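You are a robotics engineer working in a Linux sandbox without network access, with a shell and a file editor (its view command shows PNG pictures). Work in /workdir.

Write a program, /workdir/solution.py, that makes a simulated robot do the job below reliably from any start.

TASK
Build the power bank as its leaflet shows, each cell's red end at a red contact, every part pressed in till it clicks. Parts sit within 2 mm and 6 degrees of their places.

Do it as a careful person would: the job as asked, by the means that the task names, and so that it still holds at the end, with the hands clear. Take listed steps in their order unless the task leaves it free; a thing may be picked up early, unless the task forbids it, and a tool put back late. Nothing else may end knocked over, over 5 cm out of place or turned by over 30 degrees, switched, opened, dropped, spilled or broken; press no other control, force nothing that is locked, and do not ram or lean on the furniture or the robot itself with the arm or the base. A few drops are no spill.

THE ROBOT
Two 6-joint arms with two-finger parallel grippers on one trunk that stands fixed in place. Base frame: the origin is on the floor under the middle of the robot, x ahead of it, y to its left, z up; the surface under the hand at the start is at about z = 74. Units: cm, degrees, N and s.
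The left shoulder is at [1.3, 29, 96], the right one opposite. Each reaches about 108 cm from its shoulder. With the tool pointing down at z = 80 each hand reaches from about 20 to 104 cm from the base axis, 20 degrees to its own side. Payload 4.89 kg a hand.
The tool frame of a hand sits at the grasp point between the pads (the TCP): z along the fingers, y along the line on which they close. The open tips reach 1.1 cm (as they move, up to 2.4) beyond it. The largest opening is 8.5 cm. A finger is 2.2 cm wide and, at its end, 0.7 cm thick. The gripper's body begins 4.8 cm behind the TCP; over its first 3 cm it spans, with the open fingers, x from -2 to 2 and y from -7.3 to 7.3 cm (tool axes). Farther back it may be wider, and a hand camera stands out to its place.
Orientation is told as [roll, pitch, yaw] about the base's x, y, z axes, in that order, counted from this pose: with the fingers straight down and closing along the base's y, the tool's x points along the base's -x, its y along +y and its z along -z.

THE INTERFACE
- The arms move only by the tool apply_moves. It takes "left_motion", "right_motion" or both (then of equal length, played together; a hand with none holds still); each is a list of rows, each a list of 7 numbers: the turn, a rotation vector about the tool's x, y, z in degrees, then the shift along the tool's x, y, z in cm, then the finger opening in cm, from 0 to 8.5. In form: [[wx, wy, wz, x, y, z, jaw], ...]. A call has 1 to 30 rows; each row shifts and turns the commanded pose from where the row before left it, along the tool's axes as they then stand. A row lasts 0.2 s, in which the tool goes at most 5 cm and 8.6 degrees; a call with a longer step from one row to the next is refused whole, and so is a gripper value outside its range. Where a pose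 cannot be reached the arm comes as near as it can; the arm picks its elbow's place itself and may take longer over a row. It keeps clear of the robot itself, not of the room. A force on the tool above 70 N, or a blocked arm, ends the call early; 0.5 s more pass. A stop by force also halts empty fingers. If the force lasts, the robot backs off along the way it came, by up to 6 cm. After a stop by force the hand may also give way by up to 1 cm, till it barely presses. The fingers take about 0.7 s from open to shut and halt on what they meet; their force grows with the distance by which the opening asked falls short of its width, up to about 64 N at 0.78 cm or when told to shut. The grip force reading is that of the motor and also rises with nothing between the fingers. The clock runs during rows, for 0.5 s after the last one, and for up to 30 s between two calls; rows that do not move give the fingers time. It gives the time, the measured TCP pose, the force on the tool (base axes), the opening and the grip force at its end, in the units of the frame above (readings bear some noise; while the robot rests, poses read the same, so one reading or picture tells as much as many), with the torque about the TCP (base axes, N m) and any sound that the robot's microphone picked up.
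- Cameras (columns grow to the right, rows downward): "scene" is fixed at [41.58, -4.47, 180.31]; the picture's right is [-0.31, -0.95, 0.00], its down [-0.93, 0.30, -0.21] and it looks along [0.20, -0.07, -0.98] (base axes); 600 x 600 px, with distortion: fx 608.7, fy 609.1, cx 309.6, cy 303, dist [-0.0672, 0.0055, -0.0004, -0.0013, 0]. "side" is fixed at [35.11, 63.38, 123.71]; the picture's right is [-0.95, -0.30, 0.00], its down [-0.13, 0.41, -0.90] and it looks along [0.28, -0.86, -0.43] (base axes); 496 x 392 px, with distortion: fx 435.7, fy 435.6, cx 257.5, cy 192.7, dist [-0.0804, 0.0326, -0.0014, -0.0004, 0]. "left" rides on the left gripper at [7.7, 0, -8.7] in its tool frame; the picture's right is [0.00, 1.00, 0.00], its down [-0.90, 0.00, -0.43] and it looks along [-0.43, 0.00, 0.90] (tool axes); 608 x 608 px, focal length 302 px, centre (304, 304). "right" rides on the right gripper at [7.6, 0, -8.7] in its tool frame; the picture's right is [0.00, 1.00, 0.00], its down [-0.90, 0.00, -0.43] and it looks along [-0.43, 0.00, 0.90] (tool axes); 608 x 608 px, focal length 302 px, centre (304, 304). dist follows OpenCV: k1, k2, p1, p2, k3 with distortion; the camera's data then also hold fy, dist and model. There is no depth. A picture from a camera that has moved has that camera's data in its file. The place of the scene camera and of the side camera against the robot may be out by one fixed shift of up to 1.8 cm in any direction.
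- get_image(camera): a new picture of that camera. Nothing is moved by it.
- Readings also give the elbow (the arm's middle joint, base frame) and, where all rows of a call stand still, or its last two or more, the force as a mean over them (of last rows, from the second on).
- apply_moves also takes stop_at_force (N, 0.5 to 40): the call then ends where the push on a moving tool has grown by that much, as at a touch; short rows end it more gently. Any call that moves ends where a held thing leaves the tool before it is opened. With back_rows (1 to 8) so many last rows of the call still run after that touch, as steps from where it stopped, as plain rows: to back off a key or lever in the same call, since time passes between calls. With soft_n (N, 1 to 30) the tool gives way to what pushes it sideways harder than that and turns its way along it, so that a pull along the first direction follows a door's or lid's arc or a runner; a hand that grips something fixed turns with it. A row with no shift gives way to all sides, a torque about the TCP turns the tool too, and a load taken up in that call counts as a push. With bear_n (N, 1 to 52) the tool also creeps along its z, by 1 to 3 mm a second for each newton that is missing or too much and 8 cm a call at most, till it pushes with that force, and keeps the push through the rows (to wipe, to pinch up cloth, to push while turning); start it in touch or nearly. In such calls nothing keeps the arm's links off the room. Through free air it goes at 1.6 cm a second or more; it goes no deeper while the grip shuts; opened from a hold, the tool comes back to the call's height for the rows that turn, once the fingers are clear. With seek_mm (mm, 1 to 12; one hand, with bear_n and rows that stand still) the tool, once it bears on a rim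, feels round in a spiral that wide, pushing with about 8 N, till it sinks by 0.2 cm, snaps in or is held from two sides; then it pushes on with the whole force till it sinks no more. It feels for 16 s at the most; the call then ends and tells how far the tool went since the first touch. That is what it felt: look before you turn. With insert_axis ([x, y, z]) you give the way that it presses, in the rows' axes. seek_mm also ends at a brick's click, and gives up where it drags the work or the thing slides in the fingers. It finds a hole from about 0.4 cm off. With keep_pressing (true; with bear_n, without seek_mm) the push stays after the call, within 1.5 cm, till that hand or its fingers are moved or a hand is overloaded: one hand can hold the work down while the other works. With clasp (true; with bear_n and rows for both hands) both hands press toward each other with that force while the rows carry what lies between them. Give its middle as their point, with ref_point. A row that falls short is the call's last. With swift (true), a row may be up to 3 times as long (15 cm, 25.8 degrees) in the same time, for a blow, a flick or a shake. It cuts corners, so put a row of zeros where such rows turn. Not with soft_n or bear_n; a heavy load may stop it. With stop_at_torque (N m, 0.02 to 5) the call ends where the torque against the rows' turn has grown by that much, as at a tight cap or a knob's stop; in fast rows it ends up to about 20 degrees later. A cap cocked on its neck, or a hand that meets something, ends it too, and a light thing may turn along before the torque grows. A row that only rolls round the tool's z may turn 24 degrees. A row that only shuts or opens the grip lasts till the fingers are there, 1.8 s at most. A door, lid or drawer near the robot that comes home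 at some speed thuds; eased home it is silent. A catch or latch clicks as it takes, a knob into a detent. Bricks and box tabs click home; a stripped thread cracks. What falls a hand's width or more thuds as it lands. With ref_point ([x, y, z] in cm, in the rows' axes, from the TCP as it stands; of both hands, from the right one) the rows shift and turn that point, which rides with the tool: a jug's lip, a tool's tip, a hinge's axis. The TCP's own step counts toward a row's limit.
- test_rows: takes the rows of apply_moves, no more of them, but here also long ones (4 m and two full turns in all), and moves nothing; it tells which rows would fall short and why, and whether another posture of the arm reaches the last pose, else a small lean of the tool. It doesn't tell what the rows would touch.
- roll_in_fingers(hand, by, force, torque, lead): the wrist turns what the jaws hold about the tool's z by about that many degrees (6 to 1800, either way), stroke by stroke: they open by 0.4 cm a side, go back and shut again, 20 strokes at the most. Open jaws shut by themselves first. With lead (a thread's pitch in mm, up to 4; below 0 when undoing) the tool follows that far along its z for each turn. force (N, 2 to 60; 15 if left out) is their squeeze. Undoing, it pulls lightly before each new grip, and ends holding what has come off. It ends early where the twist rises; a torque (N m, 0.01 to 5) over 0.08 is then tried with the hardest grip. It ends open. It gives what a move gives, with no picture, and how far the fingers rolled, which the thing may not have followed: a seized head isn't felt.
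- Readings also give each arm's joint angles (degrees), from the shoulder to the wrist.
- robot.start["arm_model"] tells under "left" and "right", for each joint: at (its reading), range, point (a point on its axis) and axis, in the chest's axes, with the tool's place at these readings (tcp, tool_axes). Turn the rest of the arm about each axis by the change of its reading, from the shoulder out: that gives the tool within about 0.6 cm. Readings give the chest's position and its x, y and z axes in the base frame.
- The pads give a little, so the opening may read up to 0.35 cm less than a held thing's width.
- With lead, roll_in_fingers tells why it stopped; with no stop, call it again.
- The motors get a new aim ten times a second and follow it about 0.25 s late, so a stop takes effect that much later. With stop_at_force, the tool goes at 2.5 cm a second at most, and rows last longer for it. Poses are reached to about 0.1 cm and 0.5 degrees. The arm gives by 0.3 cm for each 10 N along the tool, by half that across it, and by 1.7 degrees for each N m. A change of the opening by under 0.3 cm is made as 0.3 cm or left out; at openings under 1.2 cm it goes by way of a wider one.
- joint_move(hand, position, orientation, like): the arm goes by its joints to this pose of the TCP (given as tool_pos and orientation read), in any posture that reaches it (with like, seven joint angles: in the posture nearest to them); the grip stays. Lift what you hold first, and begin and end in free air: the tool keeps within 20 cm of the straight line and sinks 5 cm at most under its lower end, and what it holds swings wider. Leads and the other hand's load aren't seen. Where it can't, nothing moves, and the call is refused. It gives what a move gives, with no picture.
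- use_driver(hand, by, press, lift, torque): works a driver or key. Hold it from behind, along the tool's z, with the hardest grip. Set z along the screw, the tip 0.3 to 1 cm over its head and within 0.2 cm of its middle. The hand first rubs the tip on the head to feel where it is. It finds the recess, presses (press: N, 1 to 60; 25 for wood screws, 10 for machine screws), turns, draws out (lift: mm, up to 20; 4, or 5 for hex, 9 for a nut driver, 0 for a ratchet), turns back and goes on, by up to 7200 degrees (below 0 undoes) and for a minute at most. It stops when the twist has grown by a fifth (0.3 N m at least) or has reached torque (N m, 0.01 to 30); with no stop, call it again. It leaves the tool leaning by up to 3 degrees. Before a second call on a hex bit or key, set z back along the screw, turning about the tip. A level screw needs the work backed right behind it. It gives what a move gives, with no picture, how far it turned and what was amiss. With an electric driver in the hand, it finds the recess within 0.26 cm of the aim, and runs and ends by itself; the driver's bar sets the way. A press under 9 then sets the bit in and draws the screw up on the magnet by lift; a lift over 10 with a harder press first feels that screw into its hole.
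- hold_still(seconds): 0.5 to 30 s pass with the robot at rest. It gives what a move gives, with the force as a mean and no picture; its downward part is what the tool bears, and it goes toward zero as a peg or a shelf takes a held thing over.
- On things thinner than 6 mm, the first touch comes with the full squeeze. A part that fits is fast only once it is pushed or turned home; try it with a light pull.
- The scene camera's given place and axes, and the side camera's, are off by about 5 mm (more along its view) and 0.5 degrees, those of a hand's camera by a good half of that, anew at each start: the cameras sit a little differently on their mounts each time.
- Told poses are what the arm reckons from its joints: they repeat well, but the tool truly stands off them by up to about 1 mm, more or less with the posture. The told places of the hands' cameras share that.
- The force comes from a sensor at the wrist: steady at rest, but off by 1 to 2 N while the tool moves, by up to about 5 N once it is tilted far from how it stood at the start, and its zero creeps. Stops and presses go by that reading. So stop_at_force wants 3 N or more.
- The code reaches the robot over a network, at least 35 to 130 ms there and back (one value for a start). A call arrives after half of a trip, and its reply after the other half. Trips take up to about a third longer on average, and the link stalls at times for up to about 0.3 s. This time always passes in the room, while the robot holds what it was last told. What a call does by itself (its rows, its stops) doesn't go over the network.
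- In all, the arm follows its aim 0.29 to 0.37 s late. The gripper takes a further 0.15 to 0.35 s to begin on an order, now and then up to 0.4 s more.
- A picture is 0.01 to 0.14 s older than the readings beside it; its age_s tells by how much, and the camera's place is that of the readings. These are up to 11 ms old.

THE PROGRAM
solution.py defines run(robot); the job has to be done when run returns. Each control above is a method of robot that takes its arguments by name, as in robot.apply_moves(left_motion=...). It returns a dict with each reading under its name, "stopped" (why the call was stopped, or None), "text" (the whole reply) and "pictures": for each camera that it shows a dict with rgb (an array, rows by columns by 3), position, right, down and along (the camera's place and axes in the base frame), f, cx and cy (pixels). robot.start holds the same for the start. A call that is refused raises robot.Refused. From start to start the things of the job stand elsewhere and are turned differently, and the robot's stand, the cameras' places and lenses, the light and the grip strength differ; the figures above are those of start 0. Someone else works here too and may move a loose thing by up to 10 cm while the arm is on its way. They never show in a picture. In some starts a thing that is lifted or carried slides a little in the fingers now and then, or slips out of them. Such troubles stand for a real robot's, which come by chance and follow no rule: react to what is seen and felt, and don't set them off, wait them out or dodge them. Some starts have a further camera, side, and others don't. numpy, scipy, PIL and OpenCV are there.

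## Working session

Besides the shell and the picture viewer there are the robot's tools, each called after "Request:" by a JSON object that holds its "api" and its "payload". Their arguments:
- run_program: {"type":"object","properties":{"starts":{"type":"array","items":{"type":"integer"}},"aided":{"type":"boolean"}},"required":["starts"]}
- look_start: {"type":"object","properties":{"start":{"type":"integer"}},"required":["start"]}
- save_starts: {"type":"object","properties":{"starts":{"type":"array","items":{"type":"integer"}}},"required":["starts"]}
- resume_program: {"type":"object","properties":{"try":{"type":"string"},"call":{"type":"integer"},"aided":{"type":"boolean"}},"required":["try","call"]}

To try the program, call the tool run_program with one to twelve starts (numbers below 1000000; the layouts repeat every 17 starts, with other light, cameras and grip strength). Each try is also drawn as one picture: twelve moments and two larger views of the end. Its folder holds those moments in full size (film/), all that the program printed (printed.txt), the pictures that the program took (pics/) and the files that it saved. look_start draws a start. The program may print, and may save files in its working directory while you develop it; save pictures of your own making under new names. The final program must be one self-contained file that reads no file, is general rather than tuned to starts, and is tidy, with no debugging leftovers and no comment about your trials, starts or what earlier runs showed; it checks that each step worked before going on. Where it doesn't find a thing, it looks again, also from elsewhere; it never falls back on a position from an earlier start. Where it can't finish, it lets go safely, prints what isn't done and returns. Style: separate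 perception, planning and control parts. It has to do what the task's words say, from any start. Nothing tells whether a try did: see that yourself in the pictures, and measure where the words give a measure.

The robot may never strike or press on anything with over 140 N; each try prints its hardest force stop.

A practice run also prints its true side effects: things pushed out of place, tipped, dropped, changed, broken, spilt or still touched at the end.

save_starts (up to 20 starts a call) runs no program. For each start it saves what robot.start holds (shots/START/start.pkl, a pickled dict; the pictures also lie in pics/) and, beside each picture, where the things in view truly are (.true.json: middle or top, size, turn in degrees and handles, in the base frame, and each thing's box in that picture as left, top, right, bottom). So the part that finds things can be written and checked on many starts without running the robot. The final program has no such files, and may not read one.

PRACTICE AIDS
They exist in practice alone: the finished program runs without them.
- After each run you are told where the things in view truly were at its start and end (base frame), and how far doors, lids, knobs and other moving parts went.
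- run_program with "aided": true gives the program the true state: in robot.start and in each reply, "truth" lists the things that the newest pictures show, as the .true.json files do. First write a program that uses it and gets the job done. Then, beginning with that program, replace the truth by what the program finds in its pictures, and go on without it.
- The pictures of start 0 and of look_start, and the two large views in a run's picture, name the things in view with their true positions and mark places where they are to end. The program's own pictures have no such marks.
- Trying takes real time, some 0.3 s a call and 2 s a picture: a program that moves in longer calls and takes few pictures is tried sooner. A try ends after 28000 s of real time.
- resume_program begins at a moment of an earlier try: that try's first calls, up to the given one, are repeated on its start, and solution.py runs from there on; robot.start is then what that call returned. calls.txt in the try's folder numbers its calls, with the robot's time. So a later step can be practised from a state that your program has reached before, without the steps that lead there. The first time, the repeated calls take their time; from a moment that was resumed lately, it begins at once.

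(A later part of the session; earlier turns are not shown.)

```bash
cd /workdir; mkdir -p dev_run049; cp dev/*.py dev_run049/; cat dev/p3_planning.py
```

```text
# ===================================================================== Planning

LOOSE_TOP = 2.5     # no loose part stands higher above the table


def distance_to(solids, points):
    """How near the points come to the solids."""
    nearest = np.inf
    for pose, box in solids:
        local = carry(inverse(pose), points)
        nearest = min(nearest, np.linalg.norm(local - np.clip(local, *box), axis=-1).min())
    return nearest


@lru_cache(maxsize=256)
def hand_points(opening):
    """Points on the underside of the fingers, the gripper and its camera."""
    boxes = [*hand_blocks(opening), block((-10, -2.4), (-2.5, 2.5), (6.5, 12)), block((-3.8, 3.8), (-3, 3), (7.8, 18)),
             block((-5, 5), (-5, 5), (18, 30))]
    return np.concatenate([lattice(np.linspace(low[0], high[0], 8), np.linspace(low[1], high[1], 4), low[2])
                           for low, high in boxes])


class Relief:
    """How high the known things stand, as a map of the table."""
    CORNER, GRAIN, SIZE = np.array([10, -90]), 0.1, np.array([1000, 1500])

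    def __init__(self, solids, table):
        self.heights = np.full(self.SIZE[::-1], table, np.float32)
        for corners in sorted((carry(pose, lattice(*box.T)) for pose, box in solids), key=lambda at: at[:, 2].max()):
            cv2.fillConvexPoly(self.heights, cv2.convexHull(self.cells(corners)), corners[:, 2].max())

    def cells(self, points):
        return np.int32(np.clip(np.rint((points[:, :2] - self.CORNER) / self.GRAIN), 0, self.SIZE - 1))

    def clearance(self, points):
        x, y = self.cells(points).T
        return np.min(points[:, 2] - self.heights[y, x])

    def leeway(self, hand, opening, width):
        """How far a hand that closes from this opening to this width could still sink."""
        return min(self.clearance(carry(hand, hand_points(round(gap, 1)))) for gap in (opening, width))

    def crowds(self, hand, opening):
        """Whether something stands right beside the open fingers."""
        return self.clearance(carry(hand, hand_points(round(opening + 0.6, 1)) * [1.25, 1, 1])) < -0.25


class Scene:
    """What is built so far and where the other parts are believed to be."""

    def __init__(self):
        self.room = Room(TABLE)
        self.loose = {}             # for each kind of part its likely poses, the surest first
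        self.bank = None            # the pose of the bottom shell, once it lies on the building site
        self.done = []
        self.stray = None           # where the part in work is, unless it is at its first place or held for its seat

    def wanted(self):
        parts = [step.part for step in LEAFLET if step not in self.done]
        return Counter(parts if self.bank is not None else [WHITE, *parts])

    def seat(self, step):
        return self.bank @ step.seat

    def height(self):
        return max([WHITE.top] + [step.seat[2, 3] + step.part.top for step in self.done])

    def layer(self):
        """The topmost shell, its pose in the bank and the steps that are done in it."""
        part, seat, steps = WHITE, np.eye(4), []
        for step in self.done:
            part, seat, steps = (step.part, step.seat, []) if step.part in (GREY, COVER) else (part, seat, [*steps, step])
        return part, seat, steps

    def host(self):
        """The topmost shell as it looks now, and its pose in the bank."""
        part, seat, steps = self.layer()
        cells = np.array([step.seat[:3, 3] - seat[:3, 3] for step in steps if step.part is CELL])
        return replace(filled(part, cells), rests=(seat[2, 3],)), seat

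    def bank_solids(self, grow=0.0):
        if self.bank is None:
            return []
        return [(self.bank, replace(WHITE, top=self.height()).box(grow))]

    def built_solids(self):
        """The walls of the topmost shell and what is seated in it."""
        if self.bank is None:
            return []
        host, place = self.host()
        inside = [(self.seat(step), box) for step in self.layer()[2] if step.part is not CELL
                  for box in step.part.body or [step.part.box()]]
        return [(self.bank @ place, wall) for wall in host.walls or [host.box()]] + inside

    def loose_parts(self, but=None):
        wanted = self.wanted()
        others = wanted - Counter([] if self.stray is None else list(wanted)[:1])
        return [(part, pose) for part, poses in self.loose.items() for pose in poses[:others[part]] if pose is not but]

    def loose_solids(self, but=None):
        return [(pose, part.box()) for part, pose in self.loose_parts(but)]

    def relief(self, but=None):
        built = [(pose, box + [[-0.05, -0.05, 0], [0.05, 0.05, 0.05]]) for pose, box in self.built_solids()]
        return Relief(self.loose_solids(but) + built, self.room.table)

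    def colours(self, view):
        """Where the known things show their colours in a view, as (colour, points)."""
        things = self.loose_parts() + [(step.part, self.seat(step)) for step in self.layer()[2]]
        known = [(colour, carry(pose, 1.08 * part.skin.points[part.skin.colours == colour]))
                 for part, pose in things if part.skin for colour in set(part.skin.colours)]
        if self.bank is not None:
            corners = lattice(*WHITE.box(0.15).T)
            faces = [carry(self.bank, corners[side * corners[:, axis] > 0.5]) for axis in range(3) for side in (-1, 1)]
            known += [("white", face) for face in faces
                      if len(face) and (self.layer()[0] is WHITE or view.sees(face.mean(0)[None], self.built_solids())[0])]
        if self.layer()[0] is GREY:
            known += [("black", carry(self.bank, oblong(0, 0, *GREY.half, (2.4, self.height()))))]
        if self.layer()[0] is COVER:
            known += [("shaded", carry(self.bank, oblong(PORT_X, WINDOW_Y, 1.5, 1.3, self.height())))]
        return known

    def lies(self, part):
        """The heights and tilts at which a fallen part is looked for right side up."""
        table, top = self.room.table, self.height()
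        if part in (CELL, FUSE, BUTTON):
            return []
        if not part.is_shell:
            levels = (0, *part.rests, top) if part is PANE else np.arange(0.15, top + 0.5, 0.8)
            return [frame(z=table + level) for level in levels]
        tilts = [frame(roll=roll) for roll in range(-56, 57, 14)] + [frame(pitch=pitch) for pitch in (-12, -6, 6, 12)]
        return [frame(z=table + top), *(raised(tilt, table - carry(tilt, lattice(*part.box().T))[:, 2].min()) for tilt in tilts)]

    def find(self, part, views, near, radius):
        """Where the views seem to show the stray part, as (quality, pose), best first; it can't lie inside others."""
        built = self.built_solids()
        filling, share = (self.bank_solids(-0.5), 0.1) if part.is_shell else (built, 0.3)
        results = [(quality * (1 if distance_to(filling, [part.middle(raised(pose, 0.2))]) else share), pose)
                   for quality, pose in find_fallen(part, views, near, radius, self.room, self.lies(part), self.colours, built)]
        if part.back and all(quality < 1.5 for quality, _ in results):
            others = self.bank_solids(0.5) + [(pose, other.box(0.5)) for other, pose in self.loose_parts()]
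            results += [(0.5 + score, pose) for score, pose in find_face_down(part, views, near, radius, self.room, others)]
        return distinct(results, 1.5)

    def bank_under(self, part, pose):
        """A shell that has entered its seat hides the bank but moves with it, and so tells where it is."""
        for step in LEAFLET:
            if step.part is part and part.is_shell and apart(pose, self.bank) < 1 and tilt_of(pose) < 1.5:
                if abs(pose[2, 3] - self.seat(step)[2, 3]) < step.release:
                    self.bank = frame(*pose[:2, 3], self.bank[2, 3], yaw_of(pose))

    def seat_under(self, part, pose):
        """The open step in whose seat a part lies ready to be pressed, or None."""
        steps = [step for step in LEAFLET if step not in self.done and step.part is part and self.bank is not None]
        for step, turn in product(steps, part.turns):
            offset = inverse(self.seat(step)) @ pose @ frame(yaw=turn)
            if (step.seat[2, 3] == steps[0].seat[2, 3] and np.all(np.abs(offset[:3, 3]) < [0.2, 0.35, step.release + 0.1])
                    and abs(yaw_of(offset)) < 16 / max(1, part.half[0]) and tilt_of(offset) < 11):
                return step
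        return None

    def revise(self, part, old, *new):
        """Puts new knowledge of a loose part in place of the old."""
        self.loose[part] = [*new, *(pose for pose in self.loose.get(part, [])
                                    if pose is not old and all(apart(pose, other) > 1.2 for other in new))]

    def clearings(self, part, around, others):
        """Bare places for a part near a point and off these solids, lengthwise across the robot's front, the best first."""
        length, width = np.maximum(part.half, 2.5)
        footprint = lattice(np.linspace(-length, length, 13), (-width, 0, width), 0.5)
        surround = lattice(np.linspace(-length - 1.7, length + 1.7, 15), np.linspace(-width - 2.4, width + 2.4, 7), 0.5)

        def merit(site):
            return (3 * min(distance_to(others, carry(site, footprint)), 4.5) - apart(site, frame(*around)) / 4
                    + 20 * self.room.is_bare(carry(site, surround)).mean())

        sites = [frame(around[0] + x, around[1] + y, self.room.table, -90) for x in range(-8, 13) for y in range(-12, 15, 2)]
        return sorted(sites, key=merit, reverse=True)

    def retreat(self, part, pose):
        """A pose to which the bank can slide from a part that lies on the table right beside it, or None."""
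        points, loose, core = carry(pose, part.surface), self.loose_solids(), self.bank_solids(-0.5)
        gap = distance_to(core, points)
        if gap > 2.7 or points[:, 2].min() > self.room.table + 0.7:
            return None
        for site in self.clearings(WHITE, self.bank[:2, 3], [*loose, (pose, part.box())]):
            shifts = np.outer((0.1, 0.3, 0.6, 1), [*(site - self.bank)[:2, 3], 0])
            gaps = [distance_to(core, points - shift) for shift in shifts]
            if (33 < site[0, 3] < 61 and apart(site, self.bank) < 9 and min(gaps) > gap and gaps[-1] > 3.2
                    and all(distance_to(loose, carry(self.bank, WHITE.surface) + shift) > 0.3 for shift in shifts)):
                return frame(*shifts[-1]) @ self.bank
        return None

    def ways_out(self, part, pose, shifts, doubt):
        """Those of the shifts that slide a part along the table past the known things, the most freeing first."""
        others = [(place, box + [[0.3, 0.3, -5], [-0.3, -0.3, 5]]) for place, box in self.loose_solids() + self.bank_solids()]
        points, middle = carry(pose, part.surface[::3]), part.middle(pose)
        least = min(distance_to(others, points), 0.8) - 0.1
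        if points[:, 2].min() > self.room.table + 0.7:
            return []

        def passes(shift):
            return distance_to(others, points + shift) > least and distance_to(others, [middle + shift]) > 0

        def merit(shift):
            way = np.concatenate([points + share * shift for share in (0.5, 1)] + [ring(2, [0]) + middle + shift])
            ahead = pusher(points, -shift, 1.3)
            return (min(distance_to(others, [middle + shift]), 7) + 10 * self.room.is_bare(way).mean()
                    - np.linalg.norm(shift) / 8 - sum(doubt(frame(*share * shift) @ ahead, 1) for share in (0, 0.5, 1)))

        shifts = [shift for shift in shifts if self.room.holds(points + shift).all()
                  and all(passes(share * shift) for share in (0, 0.1, 0.3, 0.6, 1))]
        return sorted(shifts, key=merit, reverse=True)


class Reach:
    """What one arm can reach in the room, from the lengths of its links."""
    SPAN, SIDE_STEP, WRIST, HAND, GIRTH = 80.5, 13.4, 10.0, 24.2, 7.5

    def __init__(self, start, side, room):
        self.shoulder = np.add(start["chest position"], start["arm_model"][side]["point"][0])
        self.inward, self.room = 1 if side == "right" else -1, room
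        self.park = frame(74, self.shoulder[1] + 4 * self.inward, room.table + 36)

    def heading(self, hand):
        x, y, _ = carry(hand, (0, 0, self.HAND)) - self.shoulder
        return np.degrees(np.arctan2(y, x) - self.inward * np.arcsin(min(1, self.SIDE_STEP / np.hypot(x, y))))

    def wound(self, hand):
        """The hand's yaw as the wrist comes to it without passing its stop."""
        heading = self.heading(hand)
        return heading + wrapped(yaw_of(hand) - heading)

    def crosses(self, hand):
        """Whether the hand is so far over on the other side, so near and so high that the arms would meet."""
        x, y, z = carry(hand, (0, 0, self.HAND)) - self.shoulder
        return self.inward * y > 58 + 2.1 * x - 2.3 * z

    def allows(self, hand, points=hand_points(5)):
        """Whether the hand can be at this pose, with the arm and these points of it clear of the room."""
        across = frame(yaw=self.heading(hand))[:3, 1]
        outward = np.cross(across, hand[:3, 2])
        outward /= np.linalg.norm(outward)
        wrist = carry(hand, (0, 0, self.HAND)) - self.WRIST * outward - self.inward * self.SIDE_STEP * across
        points = carry(hand, points)
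        return (np.linalg.norm(wrist - self.shoulder) < self.SPAN and outward @ hand[:3, 0] > np.cos(np.radians(163))
                and min(wrist[1] - self.GIRTH, points[:, 1].min() - 0.3) > self.room.wall
                and wrist[2] - self.GIRTH > self.room.table + LOOSE_TOP + 2
                and not self.crosses(hand) and not self.room.behind_leaflet(points, 0.5).any())

    def between(self, start, goal, stride=4.5, sweep=8.0):
        """Poses along the straight way, near enough together for one row each."""
        first, last = (np.r_[pose[:3, 3], self.wound(pose), pitch_of(pose), roll_of(pose)] for pose in (start, goal))
        span = last - first
        count = int(max(np.linalg.norm(span[:3]) / stride, np.abs(span[3:]).sum() / sweep)) + 1
        return [frame(*(first + span * k / count)) for k in range(1, count + 1)]

    def route(self, start, goal, level, points):
        """Corners of a way on which these points of the hand and its load stay above a level."""
        ends = [raised(pose, max(0, level - carry(pose, points)[:, 2].min())) for pose in (start, goal)]
        leave, arrive = (frame(0.4 * (58 - pose[0, 3]), 0.4 * (-12 - pose[1, 3]), 2) @ pose for pose in ends)
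        righted = [levelled(raised(pose, 2)) for pose in (leave, arrive)]
        for middle in ([], [leave], [arrive], [leave, arrive], righted):
            corners = [ends[0], *middle, ends[1]]
            poses = [pose for pair in zip(corners, corners[1:]) for pose in self.between(*pair)]
            if all(self.allows(pose, points) for pose in poses[1:-1]):
                break
        return [*corners, goal]


# ---------------------------------------------------------------- grasps for seating

@dataclass(eq=False)
class Grasp:
    pose: np.ndarray            # the part's pose, under the turn in which it will be seated
    hand: np.ndarray            # the hand's pose relative to the part
    opening: float
    cost: float
    grazes: bool                # the fingertips come down to what the part lies on


def holds_on(part):
    """Poses of the hand relative to a part with which it can be seated, as (cost, pose), the plainest first."""
    shifts = (0, -2, 2, -4, 4) if part.is_shell else (0,)
    holds = []
    for flip, shift, pitch in product((0, 180), shifts, (0,) if part is CELL else (0, -12, 12, -24, 24)):
        drop = 1.1 * np.sin(np.radians(abs(pitch)))
        level = max(part.tip_level, min(part.bottom + 0.25, part.tip_level) + drop)
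        if level < part.top - 0.15:
            hand = frame(part.grip_shift + shift, 0, level, flip, pitch) @ frame(z=fingertip(part.width))
            holds.append((flip / 300 + abs(shift) / 2 + abs(pitch) / 5, hand))
    return sorted(holds, key=lambda hold: hold[0])


def plan_grasp(reach, now, part, pose, seat, relief, doubt=lambda hand, opening: 0):
    """The best grasp on a part with which this arm can also bring it to its seat, or None.

    `doubt` gives further costs for a pose of the hand.
    """
    best = None
    for cost, hand in holds_on(part):
        if best and cost > best.cost:
            break
        if not reach.allows(seat @ hand):
            continue
        for turn, margin in product(part.turns, (part.margin, 0.7)):
            turned, opening = pose @ frame(yaw=turn), part.width + margin
            place = turned @ hand
            leeway = relief.leeway(place, opening, part.width)
            if leeway > -0.2 and all(reach.allows(raised(place, lift), hand_points(opening)) for lift in (0, 6)):
                winding = sum(abs(reach.wound(place) - reach.wound(other)) for other in (now, seat @ hand))
                crossing = max(0, reach.inward * place[1, 3] - 12)
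                total = (cost + winding / 500 + 2 * relief.crowds(place, opening) + 5 * max(0, -leeway) + crossing / 4
                         + part.margin - margin + doubt(place, opening))
                if not best or total < best.cost:
                    best = Grasp(turned, hand, opening, total, leeway < 0.1)
    return best


def plan_drag(reach, part, pose):
    """How to hook a part that lies along the wall and draw it out: (opening, first pose, last pose) or None."""
    opening = float(np.clip(2 * part.half[0] - 2, 0, 8))
    facing = levelled(pose) @ frame(yaw=90 if pose[0, 0] < 0 else -90)
    way = next((way for way in range(2, 18) if reach.allows(frame(*pose[:3, 3] + (0, way, 3)))), None)
    for (flip, pitch), shift in product(((0, -27), (0, -32), (180, 45), (180, 52)), (0, -0.35, 0.35)):
        lean = np.radians(abs(pitch))
        behind = part.half[1] + 0.3 + 1.1 * np.cos(lean) + (part.top - part.bottom) * np.tan(lean)
        tips = facing @ frame(behind, shift * opening, part.bottom + 0.25 + 1.1 * np.sin(lean), flip, pitch)
        hook = tips @ frame(z=fingertip(opening))
        if way and reach.allows(hook, hand_points(opening)):
            return opening, hook, frame(y=way + 2.5) @ hook
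    return None


# ---------------------------------------------------------------- righting a fallen part

FLIP_LEAN = 45      # how far the hands lean that pass a shell between them


@dataclass(eq=False)
class Pinch:
    hand: np.ndarray            # the hand's pose in the room
    width: float
    opening: float
    lean: float                 # the hand's pitch when it puts the part down again
    cost: float
    grazes: bool


def closings(part, pose):
    """Attitudes of a hand over a part, each with the angle between its closing line and the part's nearest axis."""
    axes = np.concatenate([(pose @ frame(yaw=turn))[:3, :3].T for turn in part.turns])
    angles = {(round(np.degrees(np.arctan2(-x, y))), round(share * np.clip(np.degrees(np.arcsin(z)), -26, 26)))
              for x, y, z in [*axes, *-axes, *ring(1, [0])[::2]] if abs(z) < 0.9 for share in (0, 1)}
    attitudes = [frame(yaw=yaw, roll=roll) for yaw, roll in sorted(angles)]
    return [(attitude, np.degrees(np.arccos(min(1, np.abs(axes @ attitude[:3, 1]).max())))) for attitude in attitudes]


def bite(points):
    """Where fingers around x = 0 meet these points: (middle, width, level up to which they hold), or None."""
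    across = points[np.abs(points[:, 0]) < 1.25, 1]
    if not len(across):
        return None
    sides = [points[(np.abs(points[:, 0]) < 0.9) & (np.abs(points[:, 1] - y) < 0.03), 2] for y in (across.min(), across.max())]
    if min(map(len, sides)) == 0:
        return None
    return (across.min() + across.max()) / 2, np.ptp(across), min((side.mean() + side.max()) / 2 for side in sides)


def best_lean(part, grip, opening):
    """The hand's pitch at which a held part is best put down to bring it nearer to upright, and the cost.

    A fuse or a shell is laid flat on either side. The button topples unless it stands straight, but will do on its side.
    """
    leans = np.arange(-25, 66, 5)
    ups = np.c_[-np.sin(np.radians(leans)), 0 * leans, np.cos(np.radians(leans))]
    upright = ups @ grip[:3, 0 if part is FUSE else 2]
    tilt = np.degrees(np.arccos(np.clip(np.abs(upright) if part is FUSE or part.is_shell else upright, -1, 1)))
    fall = (carry(grip, part.surface) @ ups.T).min(0) - (hand_points(round(opening, 1)) @ ups.T).min(0)
    scale = ([0, 6, 15, 75, 90, 105, 125], [0, 0.5, 5, 5, 2, 4, 12]) if part is BUTTON else ([0, 50, 70, 95, 115], [0, 2, 4, 4, 12])
    cost = np.interp(tilt, *scale) + 3 * np.maximum(fall + 0.1, 0) + np.abs(leans) / 60
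    return leans[np.argmin(cost)], cost.min()


def pinches(part, pose, relief, doubt):
    """Ways to take hold of a part however it lies, the best first.

    Only the head of a fuse gives a hold; if need be, a finger comes down on its blades.
    """
    points, found = carry(pose, part.surface[part.skin.colours == "red"] if part is FUSE else part.surface), []
    for (attitude, skew), pitch in product(closings(part, pose), (0, -10, -20, -30, 15, 30)):
        base = frame(*points.mean(0)) @ attitude @ frame(pitch=pitch)
        on_blades = part is FUSE and abs(base[:3, 1] @ pose[:3, 2]) > 0.4
        local = carry(inverse(base), points)
        span = min(np.ptp(local[:, 0]) / 2 + 0.5, 8)
        for share, margin in product(np.linspace(-1, 1, 11), (1.4, 0.8, 0.5, 0.3)):
            middle, width, level = bite(local - [share * span, 0, 0]) or (0, np.inf, 0)
            if width + margin > 8.5:
                continue
            hand = base @ frame(share * span, middle, level + fingertip(width))
            leeway = relief.leeway(hand, width + margin, width)
            depth = min(leeway, 0.6)
            if depth > -0.2:
                hand = raised(hand, -max(depth, 0.15))
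                lean, cost = best_lean(part, inverse(hand) @ pose, width)
                cost += (skew / 8 + np.interp(depth, [-0.2, 0.15, 0.6], [9, 1.8, 0]) + share ** 2 + abs(pitch) / 25
                         + abs(roll_of(attitude)) / 40 + 1 / margin + relief.crowds(hand, width + margin)
                         + 2 * on_blades + doubt(hand, width + margin))
                found.append(Pinch(hand, width, width + margin, lean, cost, on_blades or leeway < depth + 0.1))
    return sorted(found, key=lambda pinch: pinch.cost)


def plan_put_down(reach, part, grip, lean, sites, relief):
    """A pose of the hand, leaning so much, at which it or its load touches the table at one of these sites."""
    load = carry(grip, part.surface)
    points = np.r_[hand_points(4), load]
    for site, yaw in product(sites[:40], reach.inward * np.array([-90, 90] if part.is_shell else [-45, 0, -75, 45, 75])):
        hand = frame(yaw=yaw, pitch=lean)
        x, y, _ = site[:3, 3] - carry(hand, load).mean(0)
        hand = frame(x, y, site[2, 3] - carry(hand, points)[:, 2].min()) @ hand
        if reach.allows(hand) and all(relief.clearance(carry(hand, points) + shift) > -0.1 for shift in ring(0.8, [0])[::8]):
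            return hand
    return None


def pusher(points, shift, back):
    """The pose of the hand that stands on the ground this far behind some points, ready to give them this shift."""
    middle, ahead = points.mean(0), shift / np.linalg.norm(shift)
    x, y, _ = middle + ahead * (np.min((points - middle) @ ahead) - back)
    return frame(x, y, points[:, 2].min() + fingertip(0), np.degrees(np.arctan2(ahead[1], ahead[0])) - 90)


def plan_push(reach, part, pose, shifts, relief, doubt):
    """A pose of the shut hand behind a part and its stroke for the first of these shifts that it can make, or None."""
    points, run_up = carry(pose, part.surface), 0.5
    girth = max(high[1] for low, high in hand_blocks(0) if low[2] + fingertip(0) < np.ptp(points[:, 2]) - 0.4 * (part is CELL))
    for shift, aside, turn in product(shifts, (0, -0.7, 0.7), (0, 180)):
        hand = pusher(points, shift, girth + run_up) @ frame(aside, yaw=turn)
        stroke = shift * (1 + run_up / np.linalg.norm(shift))
        way = [frame(*share * stroke) @ hand for share in np.linspace(0, 1, 9)]
        if doubt(hand, 0) < 1 and all(reach.allows(place) and relief.leeway(place, 0.4, 0) > -0.5 for place in way):
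            return hand, stroke
    return None


def by_its_foot(part, pose):
    """The pose of a part that lies about on its side, made quite so, and a pose of the hand that leaves its head free."""
    depth, level, width = part.foot
    heading = np.degrees(np.arctan2(-pose[1, 2], -pose[0, 2]))
    lying = frame(*carry(pose, part.skin.core), heading, -90) @ frame(*-part.skin.core)
    return lying, lying @ frame(-depth, 0, level, 180, -90) @ frame(z=fingertip(width))


def from_both_faces(shell):
    """Two poses of a hand relative to a shell, on its underside and on its top, both leaning toward the same end."""
    return [frame(x, 0, level, roll=roll) @ frame(pitch=FLIP_LEAN) @ frame(z=fingertip(shell.width))
            for x, level, roll in ((2.5, shell.top - 1.05, 180), (-2.5, 1.05, 0))]


def meeting(level, right, left):
    """The pose of a part at which both hands, posed like this relative to it, lean equally to their own sides."""
    up, across = right[:3, 2] + left[:3, 2], left[:3, 2] - right[:3, 2]
    up, across = up / np.linalg.norm(up), across / np.linalg.norm(across)
    pose = frame(57, 0, level)
    pose[:3, :3] = np.cross(across, up), across, up
    return pose


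# ---------------------------------------------------------------- viewpoints

def top_view(reach, part, hand, level):
    """A pose above a grasp from which the camera looks down on the part, the fingertips above this level."""
    above = raised(hand, level + 2.4 - hand[2, 3])
    forward = levelled(hand)[:3, 0]
    options = [(3, 5), (0, 6), (-4, 8)] if part.is_shell else [(7, 0), (4, 2), (0, 4), (-4, 6)]
    poses = [frame(*(ahead * forward + [0, 0, rise])) @ above for ahead, rise in options]
    return next((pose for pose in poses if reach.allows(pose)), raised(above, 3))


def seat_views(part, bank, over, now, thorough):
    """Poses from which the camera sees the seat past a held part, given the pose right over the seat."""
    if part is CELL:
        x, y, _ = carry(inverse(bank), over[:3, 3])
        ahead = 3 * np.sign(over[:3, 0] @ bank[:3, 0]) - x
        shifts = [bank[:3, :2] @ (ahead, side - y) for side in (-6.5, 6.5)]
    else:
        shifts = [side * levelled(over)[:3, 1] for side in (-7.5, 7.5)]
    sides = sorted((frame(*shift) @ over for shift in shifts), key=lambda pose: apart(pose, now))
    if part is CELL or part.is_shell:
        return sides if thorough or part.is_shell else sides[:1]
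    return [*sides, over] if thorough else [over]


def calibration_views(shell):
    """Hand poses turned and tilted about a shell, which reveal how the camera is mounted."""
    stations = [(-4, 5, 0, 0, 0), (4, -5, 0, 18, 0), (3, 3, 45, 0, 20), (-5, 0, 90, -12, 0), (5, 0, 90, 22, 0),
                (0, -3, 135, 0, -20), (-3, -5, 180, 0, 0), (0, 5, 180, 0, 0)]
    return [shell @ frame(x, y, 1, *attitude) @ frame(4, 0, 9) for x, y, *attitude in stations]


def survey_views(side, table, again):
    """Poses from which one hand's camera takes in its half of the table; others each time."""
    y = (-33 if side == "right" else 9) + (0, 4, -2)[again % 3]
    return [frame(x + (0, -4, 3)[again % 3], y, table + 24) for x in (52, 77)]


def search_places(table, bank, now):
    """Places beside the bank and all over the table around which a lost part is looked for, the nearest first."""
    places = [frame(x, y, table) for x in (40, 57, 75) for y in (-36, -18, 0, 18)]
    if bank is not None:
        places += [bank @ frame(x, y) for x, y in product((-6, 6), repeat=2)]
    return sorted(places, key=lambda place: apart(place, now))


def views_around(reach, now, place, height, solids):
    """Up to three poses, the TCP this high above a place, from which the camera sees it past the solids if it can."""
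    def merit(poses):
        return sum(1 - 0.6 * hidden(carry(pose, CAMERA), [place], solids)[0] for pose in poses)

    spread = max((height + 9) / 15, 1.35)
    options = [[frame(*place, yaw) @ frame(-CAMERA[0] - spread * x, spread * y, height)
                for x, y in ((10, 0), (0, 8), (0, -8))] for yaw in (yaw_of(now), 0, -90, 90, 180)]
    return max(([pose for pose in poses if reach.allows(pose) and pose[0, 3] > 30] for poses in options), key=merit)
```

```bash
cd /workdir; sed -n 1,420p dev/p4_control.py
```

```text
# ====================================================================== Control

class Setback(Exception):
    """Something did not go as meant; the step may be tried again."""


class Arm:
    """One arm with its gripper and camera."""
    TOOL_AXES = np.array([-1, 1, -1])

    def __init__(self, robot, side, room):
        self.robot, self.side, self.room = robot, side, room
        self.reach, self.eye = Reach(robot.start, side, room), Eye()
        self.load = self.grip = None        # the held part and its pose in the hand
        self.gap = 0.0                      # the opening as it read when the part was taken
        self.clicked = False
        self.note(robot.start)
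        self.aim, self.jaw = self.pose, min(8.5, self.opening)

    def note(self, reply):
        roll, pitch, yaw = reply[f"{self.side}_orientation"]
        self.pose = frame(*reply[f"{self.side}_tool_pos"], yaw, pitch, roll)
        self.opening, self.squeeze = reply[f"{self.side}_gripper_width"], reply[f"{self.side}_grip_force"]
        self.force = np.array(reply[f"{self.side}_force"])
        self.listen(reply)

    def listen(self, reply):
        self.clicked |= "snap" in str(reply.get("heard"))

    @property
    def has_lost(self):
        return self.load and (self.squeeze < 3 or abs(self.opening - self.gap) > 0.35)

    def play(self, poses, **options):
        """Leads the hand through these poses, one row each."""
        for first in range(0, len(poses), 30):
            chunk = [self.aim, *poses[first:first + 30]]
            motions = [untwist(inverse(before) @ after) for before, after in zip(chunk, chunk[1:])]
            rows = [np.r_[motion[3:] * self.TOOL_AXES, motion[:3] * self.TOOL_AXES, self.jaw].tolist()
                    for motion in motions]
            reply = self.robot.apply_moves(**{f"{self.side}_motion": rows}, **options)
            self.note(reply)
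            self.aim = self.pose if reply["stopped"] else chunk[-1]
            if reply["stopped"]:
                raise Setback(f"the {self.side} arm stopped: {reply['stopped']}")

    def move(self, *corners, stride=4.5, **options):
        """Moves along straight lines through free air and comes to rest."""
        poses = [self.aim]
        for corner in corners:
            if np.abs(corner - poses[-1]).max() > 1e-3:
                poses += self.reach.between(poses[-1], corner, stride)
        self.play([*poses[1:], corners[-1]], **options)
        lag = untwist(inverse(self.aim) @ self.pose)
        miss = np.linalg.norm(lag[:3])
        self.aim = self.aim @ twist(lag * (1 if miss > 0.15 else 0.2))
        if miss > 1:
            raise Setback(f"the {self.side} arm fell short of its way")
        if self.has_lost:
            raise Setback(f"the {self.load.name} has left the fingers")

    def travel(self, goal, level):
        """Goes to a pose with the fingers and the load above this level on the way.

        A shell is carried higher over the table, since its clips catch parts that it passes closely.
        """
        points = hand_points(self.jaw)
        if self.load:
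            points = np.r_[points, carry(self.grip, lattice(*self.load.box().T))]
            level += 4 * (self.load.is_shell and apart(self.aim, goal) > 3)
        self.move(*self.reach.route(self.aim, goal, level, points), stride=3.0 if self.load else 4.5)

    def settle(self, goal, tolerance):
        """Moves to a pose, within this tolerance along its x and y; joints that stick are freed by a small sway."""
        self.move(goal)
        for turn in range(8):
            if np.linalg.norm(carry(inverse(goal), self.pose[:3, 3])[:2] / tolerance) < 1:
                return
            sway = frame(0.15 * np.cos(2.4 * turn), 0.15 * np.sin(2.4 * turn), 0.15) @ goal
            self.move(sway, goal)

    def bear_down(self, goal, limit, stride=0.3, up=np.array([0, 0, 1])):
        """Sinks toward a pose in short steps until it is there, something clicks or it pushes with this force.

        Returns how far above the pose it has stopped.
        """
        idle, clicked = self.force, self.clicked
        for _ in range(30):
            way = (goal - self.pose)[:3, 3]
            height, force = -way @ up, (self.force - idle) @ up
            if height < 0.05 or force > limit or self.clicked != clicked:
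                break
            drift = (way + height * up) * (0.7 if force > 4 else 0)
            self.play([frame(*drift - min(stride, height) * up) @ self.aim])
        return (self.pose - goal)[:3, 3] @ up

    def set_jaw(self, opening):
        self.jaw = float(np.clip(opening, 0, 8.5))
        self.play([self.aim] * 3)

    def seize(self, part, pose, hand, width, grazes, rough=False):
        """Brings the open fingers to a pose at a part and shuts them on this width; gently if that is a rough one."""
        doubt, squeeze = (1.2, min(part.squeeze, 0.4)) if rough else (0.4, part.squeeze)
        self.move(hand @ frame(z=0.9), hand @ frame(z=0.45 * grazes), stop_at_force=8)
        if grazes and self.bear_down(hand @ frame(z=-0.15), 2.5, 0.15, hand[:3, 2]) > 0.5:
            raise Setback(f"something is in the way of the fingers at the {part.name}")
        self.set_jaw(width - squeeze)
        while self.squeeze < 8 and self.jaw > max(0, width - doubt - 0.1):
            self.set_jaw(self.jaw - 0.35)
        if self.squeeze < 4 or abs(self.opening - width + 0.1) > doubt or self.opening < min(0.2, width - 0.25):
            self.set_jaw(max(width, self.opening) + 0.5)
            raise Setback(f"the fingers did not close on the {part.name}")
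        x, _, z = carry(inverse(self.pose), hand[:3, 3])
        self.load, self.grip, self.gap = part, frame(x, 0, z) @ inverse(hand) @ pose, self.opening

    def let_go(self, play=0.4):
        """Opens the fingers a little; returns where the part was."""
        pose, self.load, self.grip = self.pose @ self.grip, None, None
        self.set_jaw(self.gap + 0.003 * self.squeeze + play)
        return pose

    def draw_out(self, pose):
        """Raises the open fingers to this pose; while they are caught and pull at the work, they are rocked."""
        idle, tips = self.force[2], frame(z=-fingertip(self.opening))
        self.move(pose, stride=1.0)
        for _ in range(4):
            if self.force[2] < idle - 1.2:
                self.play([pose @ tips @ frame(pitch=7 * k) @ inverse(tips) for k in (1, 2, 1, 0, -1, -2, -1, 0, 0)])

    def look(self):
        reply = self.robot.get_image(camera=self.side)
        self.listen(reply)
        load = [(self.pose @ self.grip, self.load.box(0.15))] if self.load else []
        opening = self.gap + 0.25 if self.load else self.opening
        return View(reply["pictures"][self.side], self.eye, self.pose, opening, self.room.table, load)


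class Builder:
    """Works through the leaflet."""
    ATTEMPTS = 20
    SITE, SIDING = (45, -10), (54, -10)     # about where the bank is built and where parts are laid aside

    def __init__(self, robot):
        self.scene = Scene()
        self.arms = [Arm(robot, side, self.scene.room) for side in ("right", "left")]
        self.surveys = 0
        self.begin(None)

    def begin(self, step):
        self.step = step
        self.tried = []                     # poses at which the hand failed to get the part
        self.presses = 0                    # odd while the last thing tried with the part was to press it
        self.wedged = False                 # the part may sit too tight to be lifted out
        for arm in self.arms:
            arm.clicked = False

    def build(self):
        self.persist(self.lay_out_shell)
        for arm in self.arms:
            self.persist(self.calibrate, arm)
        while len(self.scene.done) < len(LEAFLET):
            self.begin(next(step for step in LEAFLET if step not in self.scene.done))
            self.persist(self.fit)

    def persist(self, action, *arguments):
        for _ in range(self.ATTEMPTS):
            try:
                return action(*arguments)
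            except Setback as setback:
                print(f"Setback: {setback}")
                self.recover()
        raise Setback("too many setbacks")

    @property
    def headroom(self):
        """The level above which a hand and its load are clear of everything on the table."""
        scene = self.scene
        return scene.room.table + max(LOOSE_TOP, scene.height()) + (0.7 if scene.stray is None else 3.5)

    @property
    def clicked(self):
        return any(arm.clicked for arm in self.arms)

    @property
    def by_turn(self):
        """The arms, the working one first."""
        return sorted(self.arms, key=lambda arm: arm is not self.arm)

    def use(self, arm):
        if arm is not self.arm:
            self.park(self.arm)
            self.arm = arm

    def park(self, arm):
        arm.travel(arm.reach.park, self.headroom + 5)

    # ------------------------------------------------------------ finding

    def survey(self):
        """Looks over the whole table with both hands and lists the loose parts."""
        scene, views = self.scene, []
        for arm in self.by_turn:
            for pose in survey_views(arm.side, scene.room.table, self.surveys):
                arm.travel(pose, self.headroom + 5)
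                views.append(arm.look())
            self.park(arm)
        if not self.surveys:
            scene.room.chart(views)
        self.surveys += 1
        if scene.bank is not None:
            self.spot_bank(views)
        found = inventory(views, scene.wanted(), scene.room, scene.bank_solids(0.5))
        scene.loose = {part: [pose for _, pose in results] for part, results in found.items()}
        for part, pose in scene.loose_parts():
            if part.is_shell:
                scene.room.mark(pose, part.box(1.5), bare=True)

    def spot_bank(self, views):
        """Looks for the bank anywhere in these views; it is unlikely to have been turned right round."""
        host, place = self.scene.host()
        results = [(quality * (1 if pose[:3, 0] @ self.scene.bank[:3, 0] > 0 else 0.45), pose)
                   for view in views for quality, pose in sight(view, host, self.scene.room, view.load, 3)]
        quality, pose = max(results, key=lambda result: result[0], default=(0, None))
        if quality > 0.3:
            self.scene.bank = levelled(pose) @ inverse(place)
        return quality > 0.3

    def find_bank(self):
        """Looks for the bank around where it was; from higher up if the hand is empty."""
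        arm, bank = self.arm, self.scene.bank
        for x, y in ((3, 0), (3, 8), (3, -8), (12, 6), (-6, -6)):
            if arm.load:
                pose = frame(*carry(bank, (x, y, 0))[:2] - arm.pose[:2, 3]) @ arm.pose
            else:
                pose = bank @ frame(x, y, 20)
            if arm.reach.allows(pose):
                arm.travel(pose, self.headroom)
                if self.spot_bank([arm.look()]):
                    return
        raise Setback("the bank is not to be seen")

    def measure_bank(self, views, solids=(), shifts=(0.3, 1.0), least=0.63):
        """Measures the bank in these views; tells whether they show it about where it was."""
        host, place = self.scene.host()
        fits = [follow(host, self.scene.bank @ place, views, STANDING, lambda view: [*view.load, *solids], shift, 4 * shift)
                for shift in shifts]
        pose, support = max(fits, key=lambda fit: np.mean(fit[1]))
        if min(support) > least:
            self.scene.bank = levelled(pose) @ inverse(place)
        return min(support) > least

    def calibrate(self, arm):
        """Finds how a hand's camera is mounted, from views of the bottom shell."""
        self.use(arm)
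        self.find_bank()
        poses, views = calibration_views(self.scene.bank), []
        for pose in filter(arm.reach.allows, poses):
            arm.travel(pose, self.headroom)
            views.append(arm.look())
        pose = align_eye(views, self.scene.bank)
        if pose is None:
            raise Setback("the views of the bottom shell disagree")
        self.scene.bank = pose

    # ------------------------------------------------------------ taking

    def take(self, part, seat):
        """Gets a part of this kind into a hand, ready for this seat, unless it is found lying in a seat."""
        scene = self.scene
        searches = [None, *search_places(scene.room.table, scene.bank, self.arm.pose), None]
        for _ in range(35):
            if scene.stray is not None:
                if self.retrieve(part, seat):
                    return
            elif self.arm.load:
                return
            elif scene.loose.get(part):
                self.pick(part, seat)
            elif not searches:
                break
            else:
                scene.stray = searches.pop(0)
                if scene.stray is None:
                    self.survey()
        raise Setback(f"no {part.name} is to be had")

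    def pick(self, part, seat):
        """Goes for the loose part, with the arm and the grasp, that makes the least work."""
        scene, options = self.scene, []
        for rough in scene.loose[part][:scene.wanted()[part]]:
            relief = scene.relief(but=rough)
            grasps = [(arm, plan_grasp(arm.reach, arm.pose, part, rough, seat, relief)) for arm in self.arms]
            options += [(grasp.cost + (arm is not self.arm) + apart(rough, seat) / 8, arm, rough, grasp)
                        for arm, grasp in grasps if grasp]
        if options:
            _, arm, rough, grasp = min(options, key=lambda option: option[0])
            self.use(arm)
            arm.jaw = grasp.opening
            sighting = self.inspect(part, rough, grasp.pose @ grasp.hand)
            if sighting:
                self.approach(part, *sighting, seat)
        elif scene.room.by_the_wall(scene.loose[part][0]):
            self.draw_from_wall(part)
        else:
            scene.stray = scene.loose[part].pop(0)

    def inspect(self, part, rough, hand):
        """Looks down on a loose part and notes where it is; returns the view and its pose, or None."""
        scene, arm = self.scene, self.arm
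        level = max(rough[2, 3] + part.top, scene.room.table + LOOSE_TOP) + 1.5
        if scene.bank is not None and apart(rough, scene.bank) < 22:
            level = max(level, self.headroom + 0.5)
        pose = top_view(arm.reach, part, hand, level)
        for rise in (0, 10):
            arm.travel(raised(pose, rise), self.headroom + 1)
            view = arm.look()
            results = [(quality - apart(found, rough) / 20, found)
                       for quality, found in sight(view, part, scene.room, scene.bank_solids(0.3)) if quality > 0.3]
            if results:
                found = max(results, key=lambda result: result[0])[1]
                scene.revise(part, rough, found)
                turn = wrapped((yaw_of(found) - yaw_of(rough)) * len(part.turns)) / len(part.turns)
                return (view, found) if apart(found, rough) < 2 and abs(turn) < 25 else None
        scene.revise(part, rough)
        return None

    def approach(self, part, first_view, rough, seat):
        """Measures a loose part from just above it and takes it if it is still there."""
        scene, arm = self.scene, self.arm
        grasp = plan_grasp(arm.reach, arm.pose, part, rough, seat, scene.relief(but=rough))
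        if not grasp:
            return
        arm.jaw = grasp.opening
        arm.travel(raised(grasp.pose @ grasp.hand, part.top - part.tip_level + 1.6), arm.pose[2, 3] - 3)
        if part is WHITE:
            align_eye([first_view], grasp.pose)
        views = [first_view, arm.look()]
        pose, support = follow(part, grasp.pose, views, LYING, turn=3)
        pose = scene.stray = at_rest(part, pose, views, scene.room.table)
        scene.revise(part, rough)
        height = pose[2, 3] - scene.room.table
        on_its_head = part is FUSE and height < 0.15
        if min(support) > 0.4 and tilt_of(pose) < 8 and not on_its_head:
            self.lift(part, pose, pose @ grasp.hand, part.width, grasp.grazes or part is PANE and height < 0.8)
            scene.stray = None

    def lift(self, part, pose, hand, width, grazes, rough=False):
        arm = self.arm
        self.tried.append(hand)
        arm.seize(part, pose, hand, width, grazes, rough)
        arm.move(raised(hand, 1.5), stride=0.8)
        in_bank = not part.is_shell and distance_to(self.scene.bank_solids(), [part.middle(pose)]) < 0.3
        if in_bank and not self.measure_bank([arm.look()], least=0.45):
            arm.move(hand, stride=0.5)
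            arm.let_go(1.0)
            self.wedged = True
            raise Setback(f"the bank comes up with the {part.name}")
        self.tried.pop()

    def draw_from_wall(self, part):
        """Pulls a part that lies too near the wall for any grasp out into the open."""
        scene, arm = self.scene, self.arms[0]
        self.use(arm)
        rough = scene.loose[part][0]
        plan = plan_drag(arm.reach, part, rough)
        if not plan:
            scene.revise(part, rough)
            return
        arm.jaw = 8
        arm.travel(raised(plan[1], 12), self.headroom + 2)
        pose, (support,) = follow(part, rough, [arm.look()], FLAT, shift=1.5, turn=6)
        plan = plan_drag(arm.reach, part, pose)
        if support < 0.4 or not plan:
            scene.revise(part, rough)
            return
        arm.jaw, hook, drawn = plan
        arm.move(raised(hook, 4))
        arm.move(hook, stop_at_force=10)
        arm.move(drawn, stride=0.7)
        arm.move(frame(y=-1, z=6) @ drawn)
        scene.revise(part, rough, frame(y=apart(hook, drawn) - 1) @ pose)

    def measure_load(self, view):
        """Measures where the held part sits between the fingers."""
        arm = self.arm
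        if arm.load is not PANE:
            pose, (support,) = follow(arm.load, view.hand @ arm.grip, [view], HELD, shift=0.6, turn=0)
            if support < 0.4:
                self.scene.stray = pose
                raise Setback(f"the {arm.load.name} is not where it was in the fingers")
            arm.grip = inverse(view.hand) @ pose
            view.load = [(pose, arm.load.box(0.15))]

    # ------------------------------------------------------------ getting back a stray part

    def retrieve(self, part, seat):
        """Takes the stray part for its seat, or else lays it down more handily; tells whether it lies in a seat."""
        scene = self.scene
        if self.arm.load:
            self.lay_aside(0)
        pose, views = self.examine(part)
        scene.stray = pose
        if pose is None:
            return False
        scene.bank_under(part, pose)
        step = scene.seat_under(part, pose)
        if step and self.presses % 2 == 0:
            self.step = step
            return True
        self.presses += self.presses % 2

        def doubt(hand, opening):
            across = np.outer((-1, 1), opening / 2 + np.array([0.1, 0.7])).ravel()
            tips = carry(hand, lattice((-1.3, -1, -0.35, 0.35, 1, 1.3), across, -fingertip(opening)))
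            low = tips[:, 2].min() < scene.room.table + 1.5
            tips[:, 2] = scene.room.table + 0.5
            repeats = sum(apart(hand, old) < 0.6 and abs(hand[:3, 1] @ old[:3, 1]) > 0.95 for old in self.tried)
```

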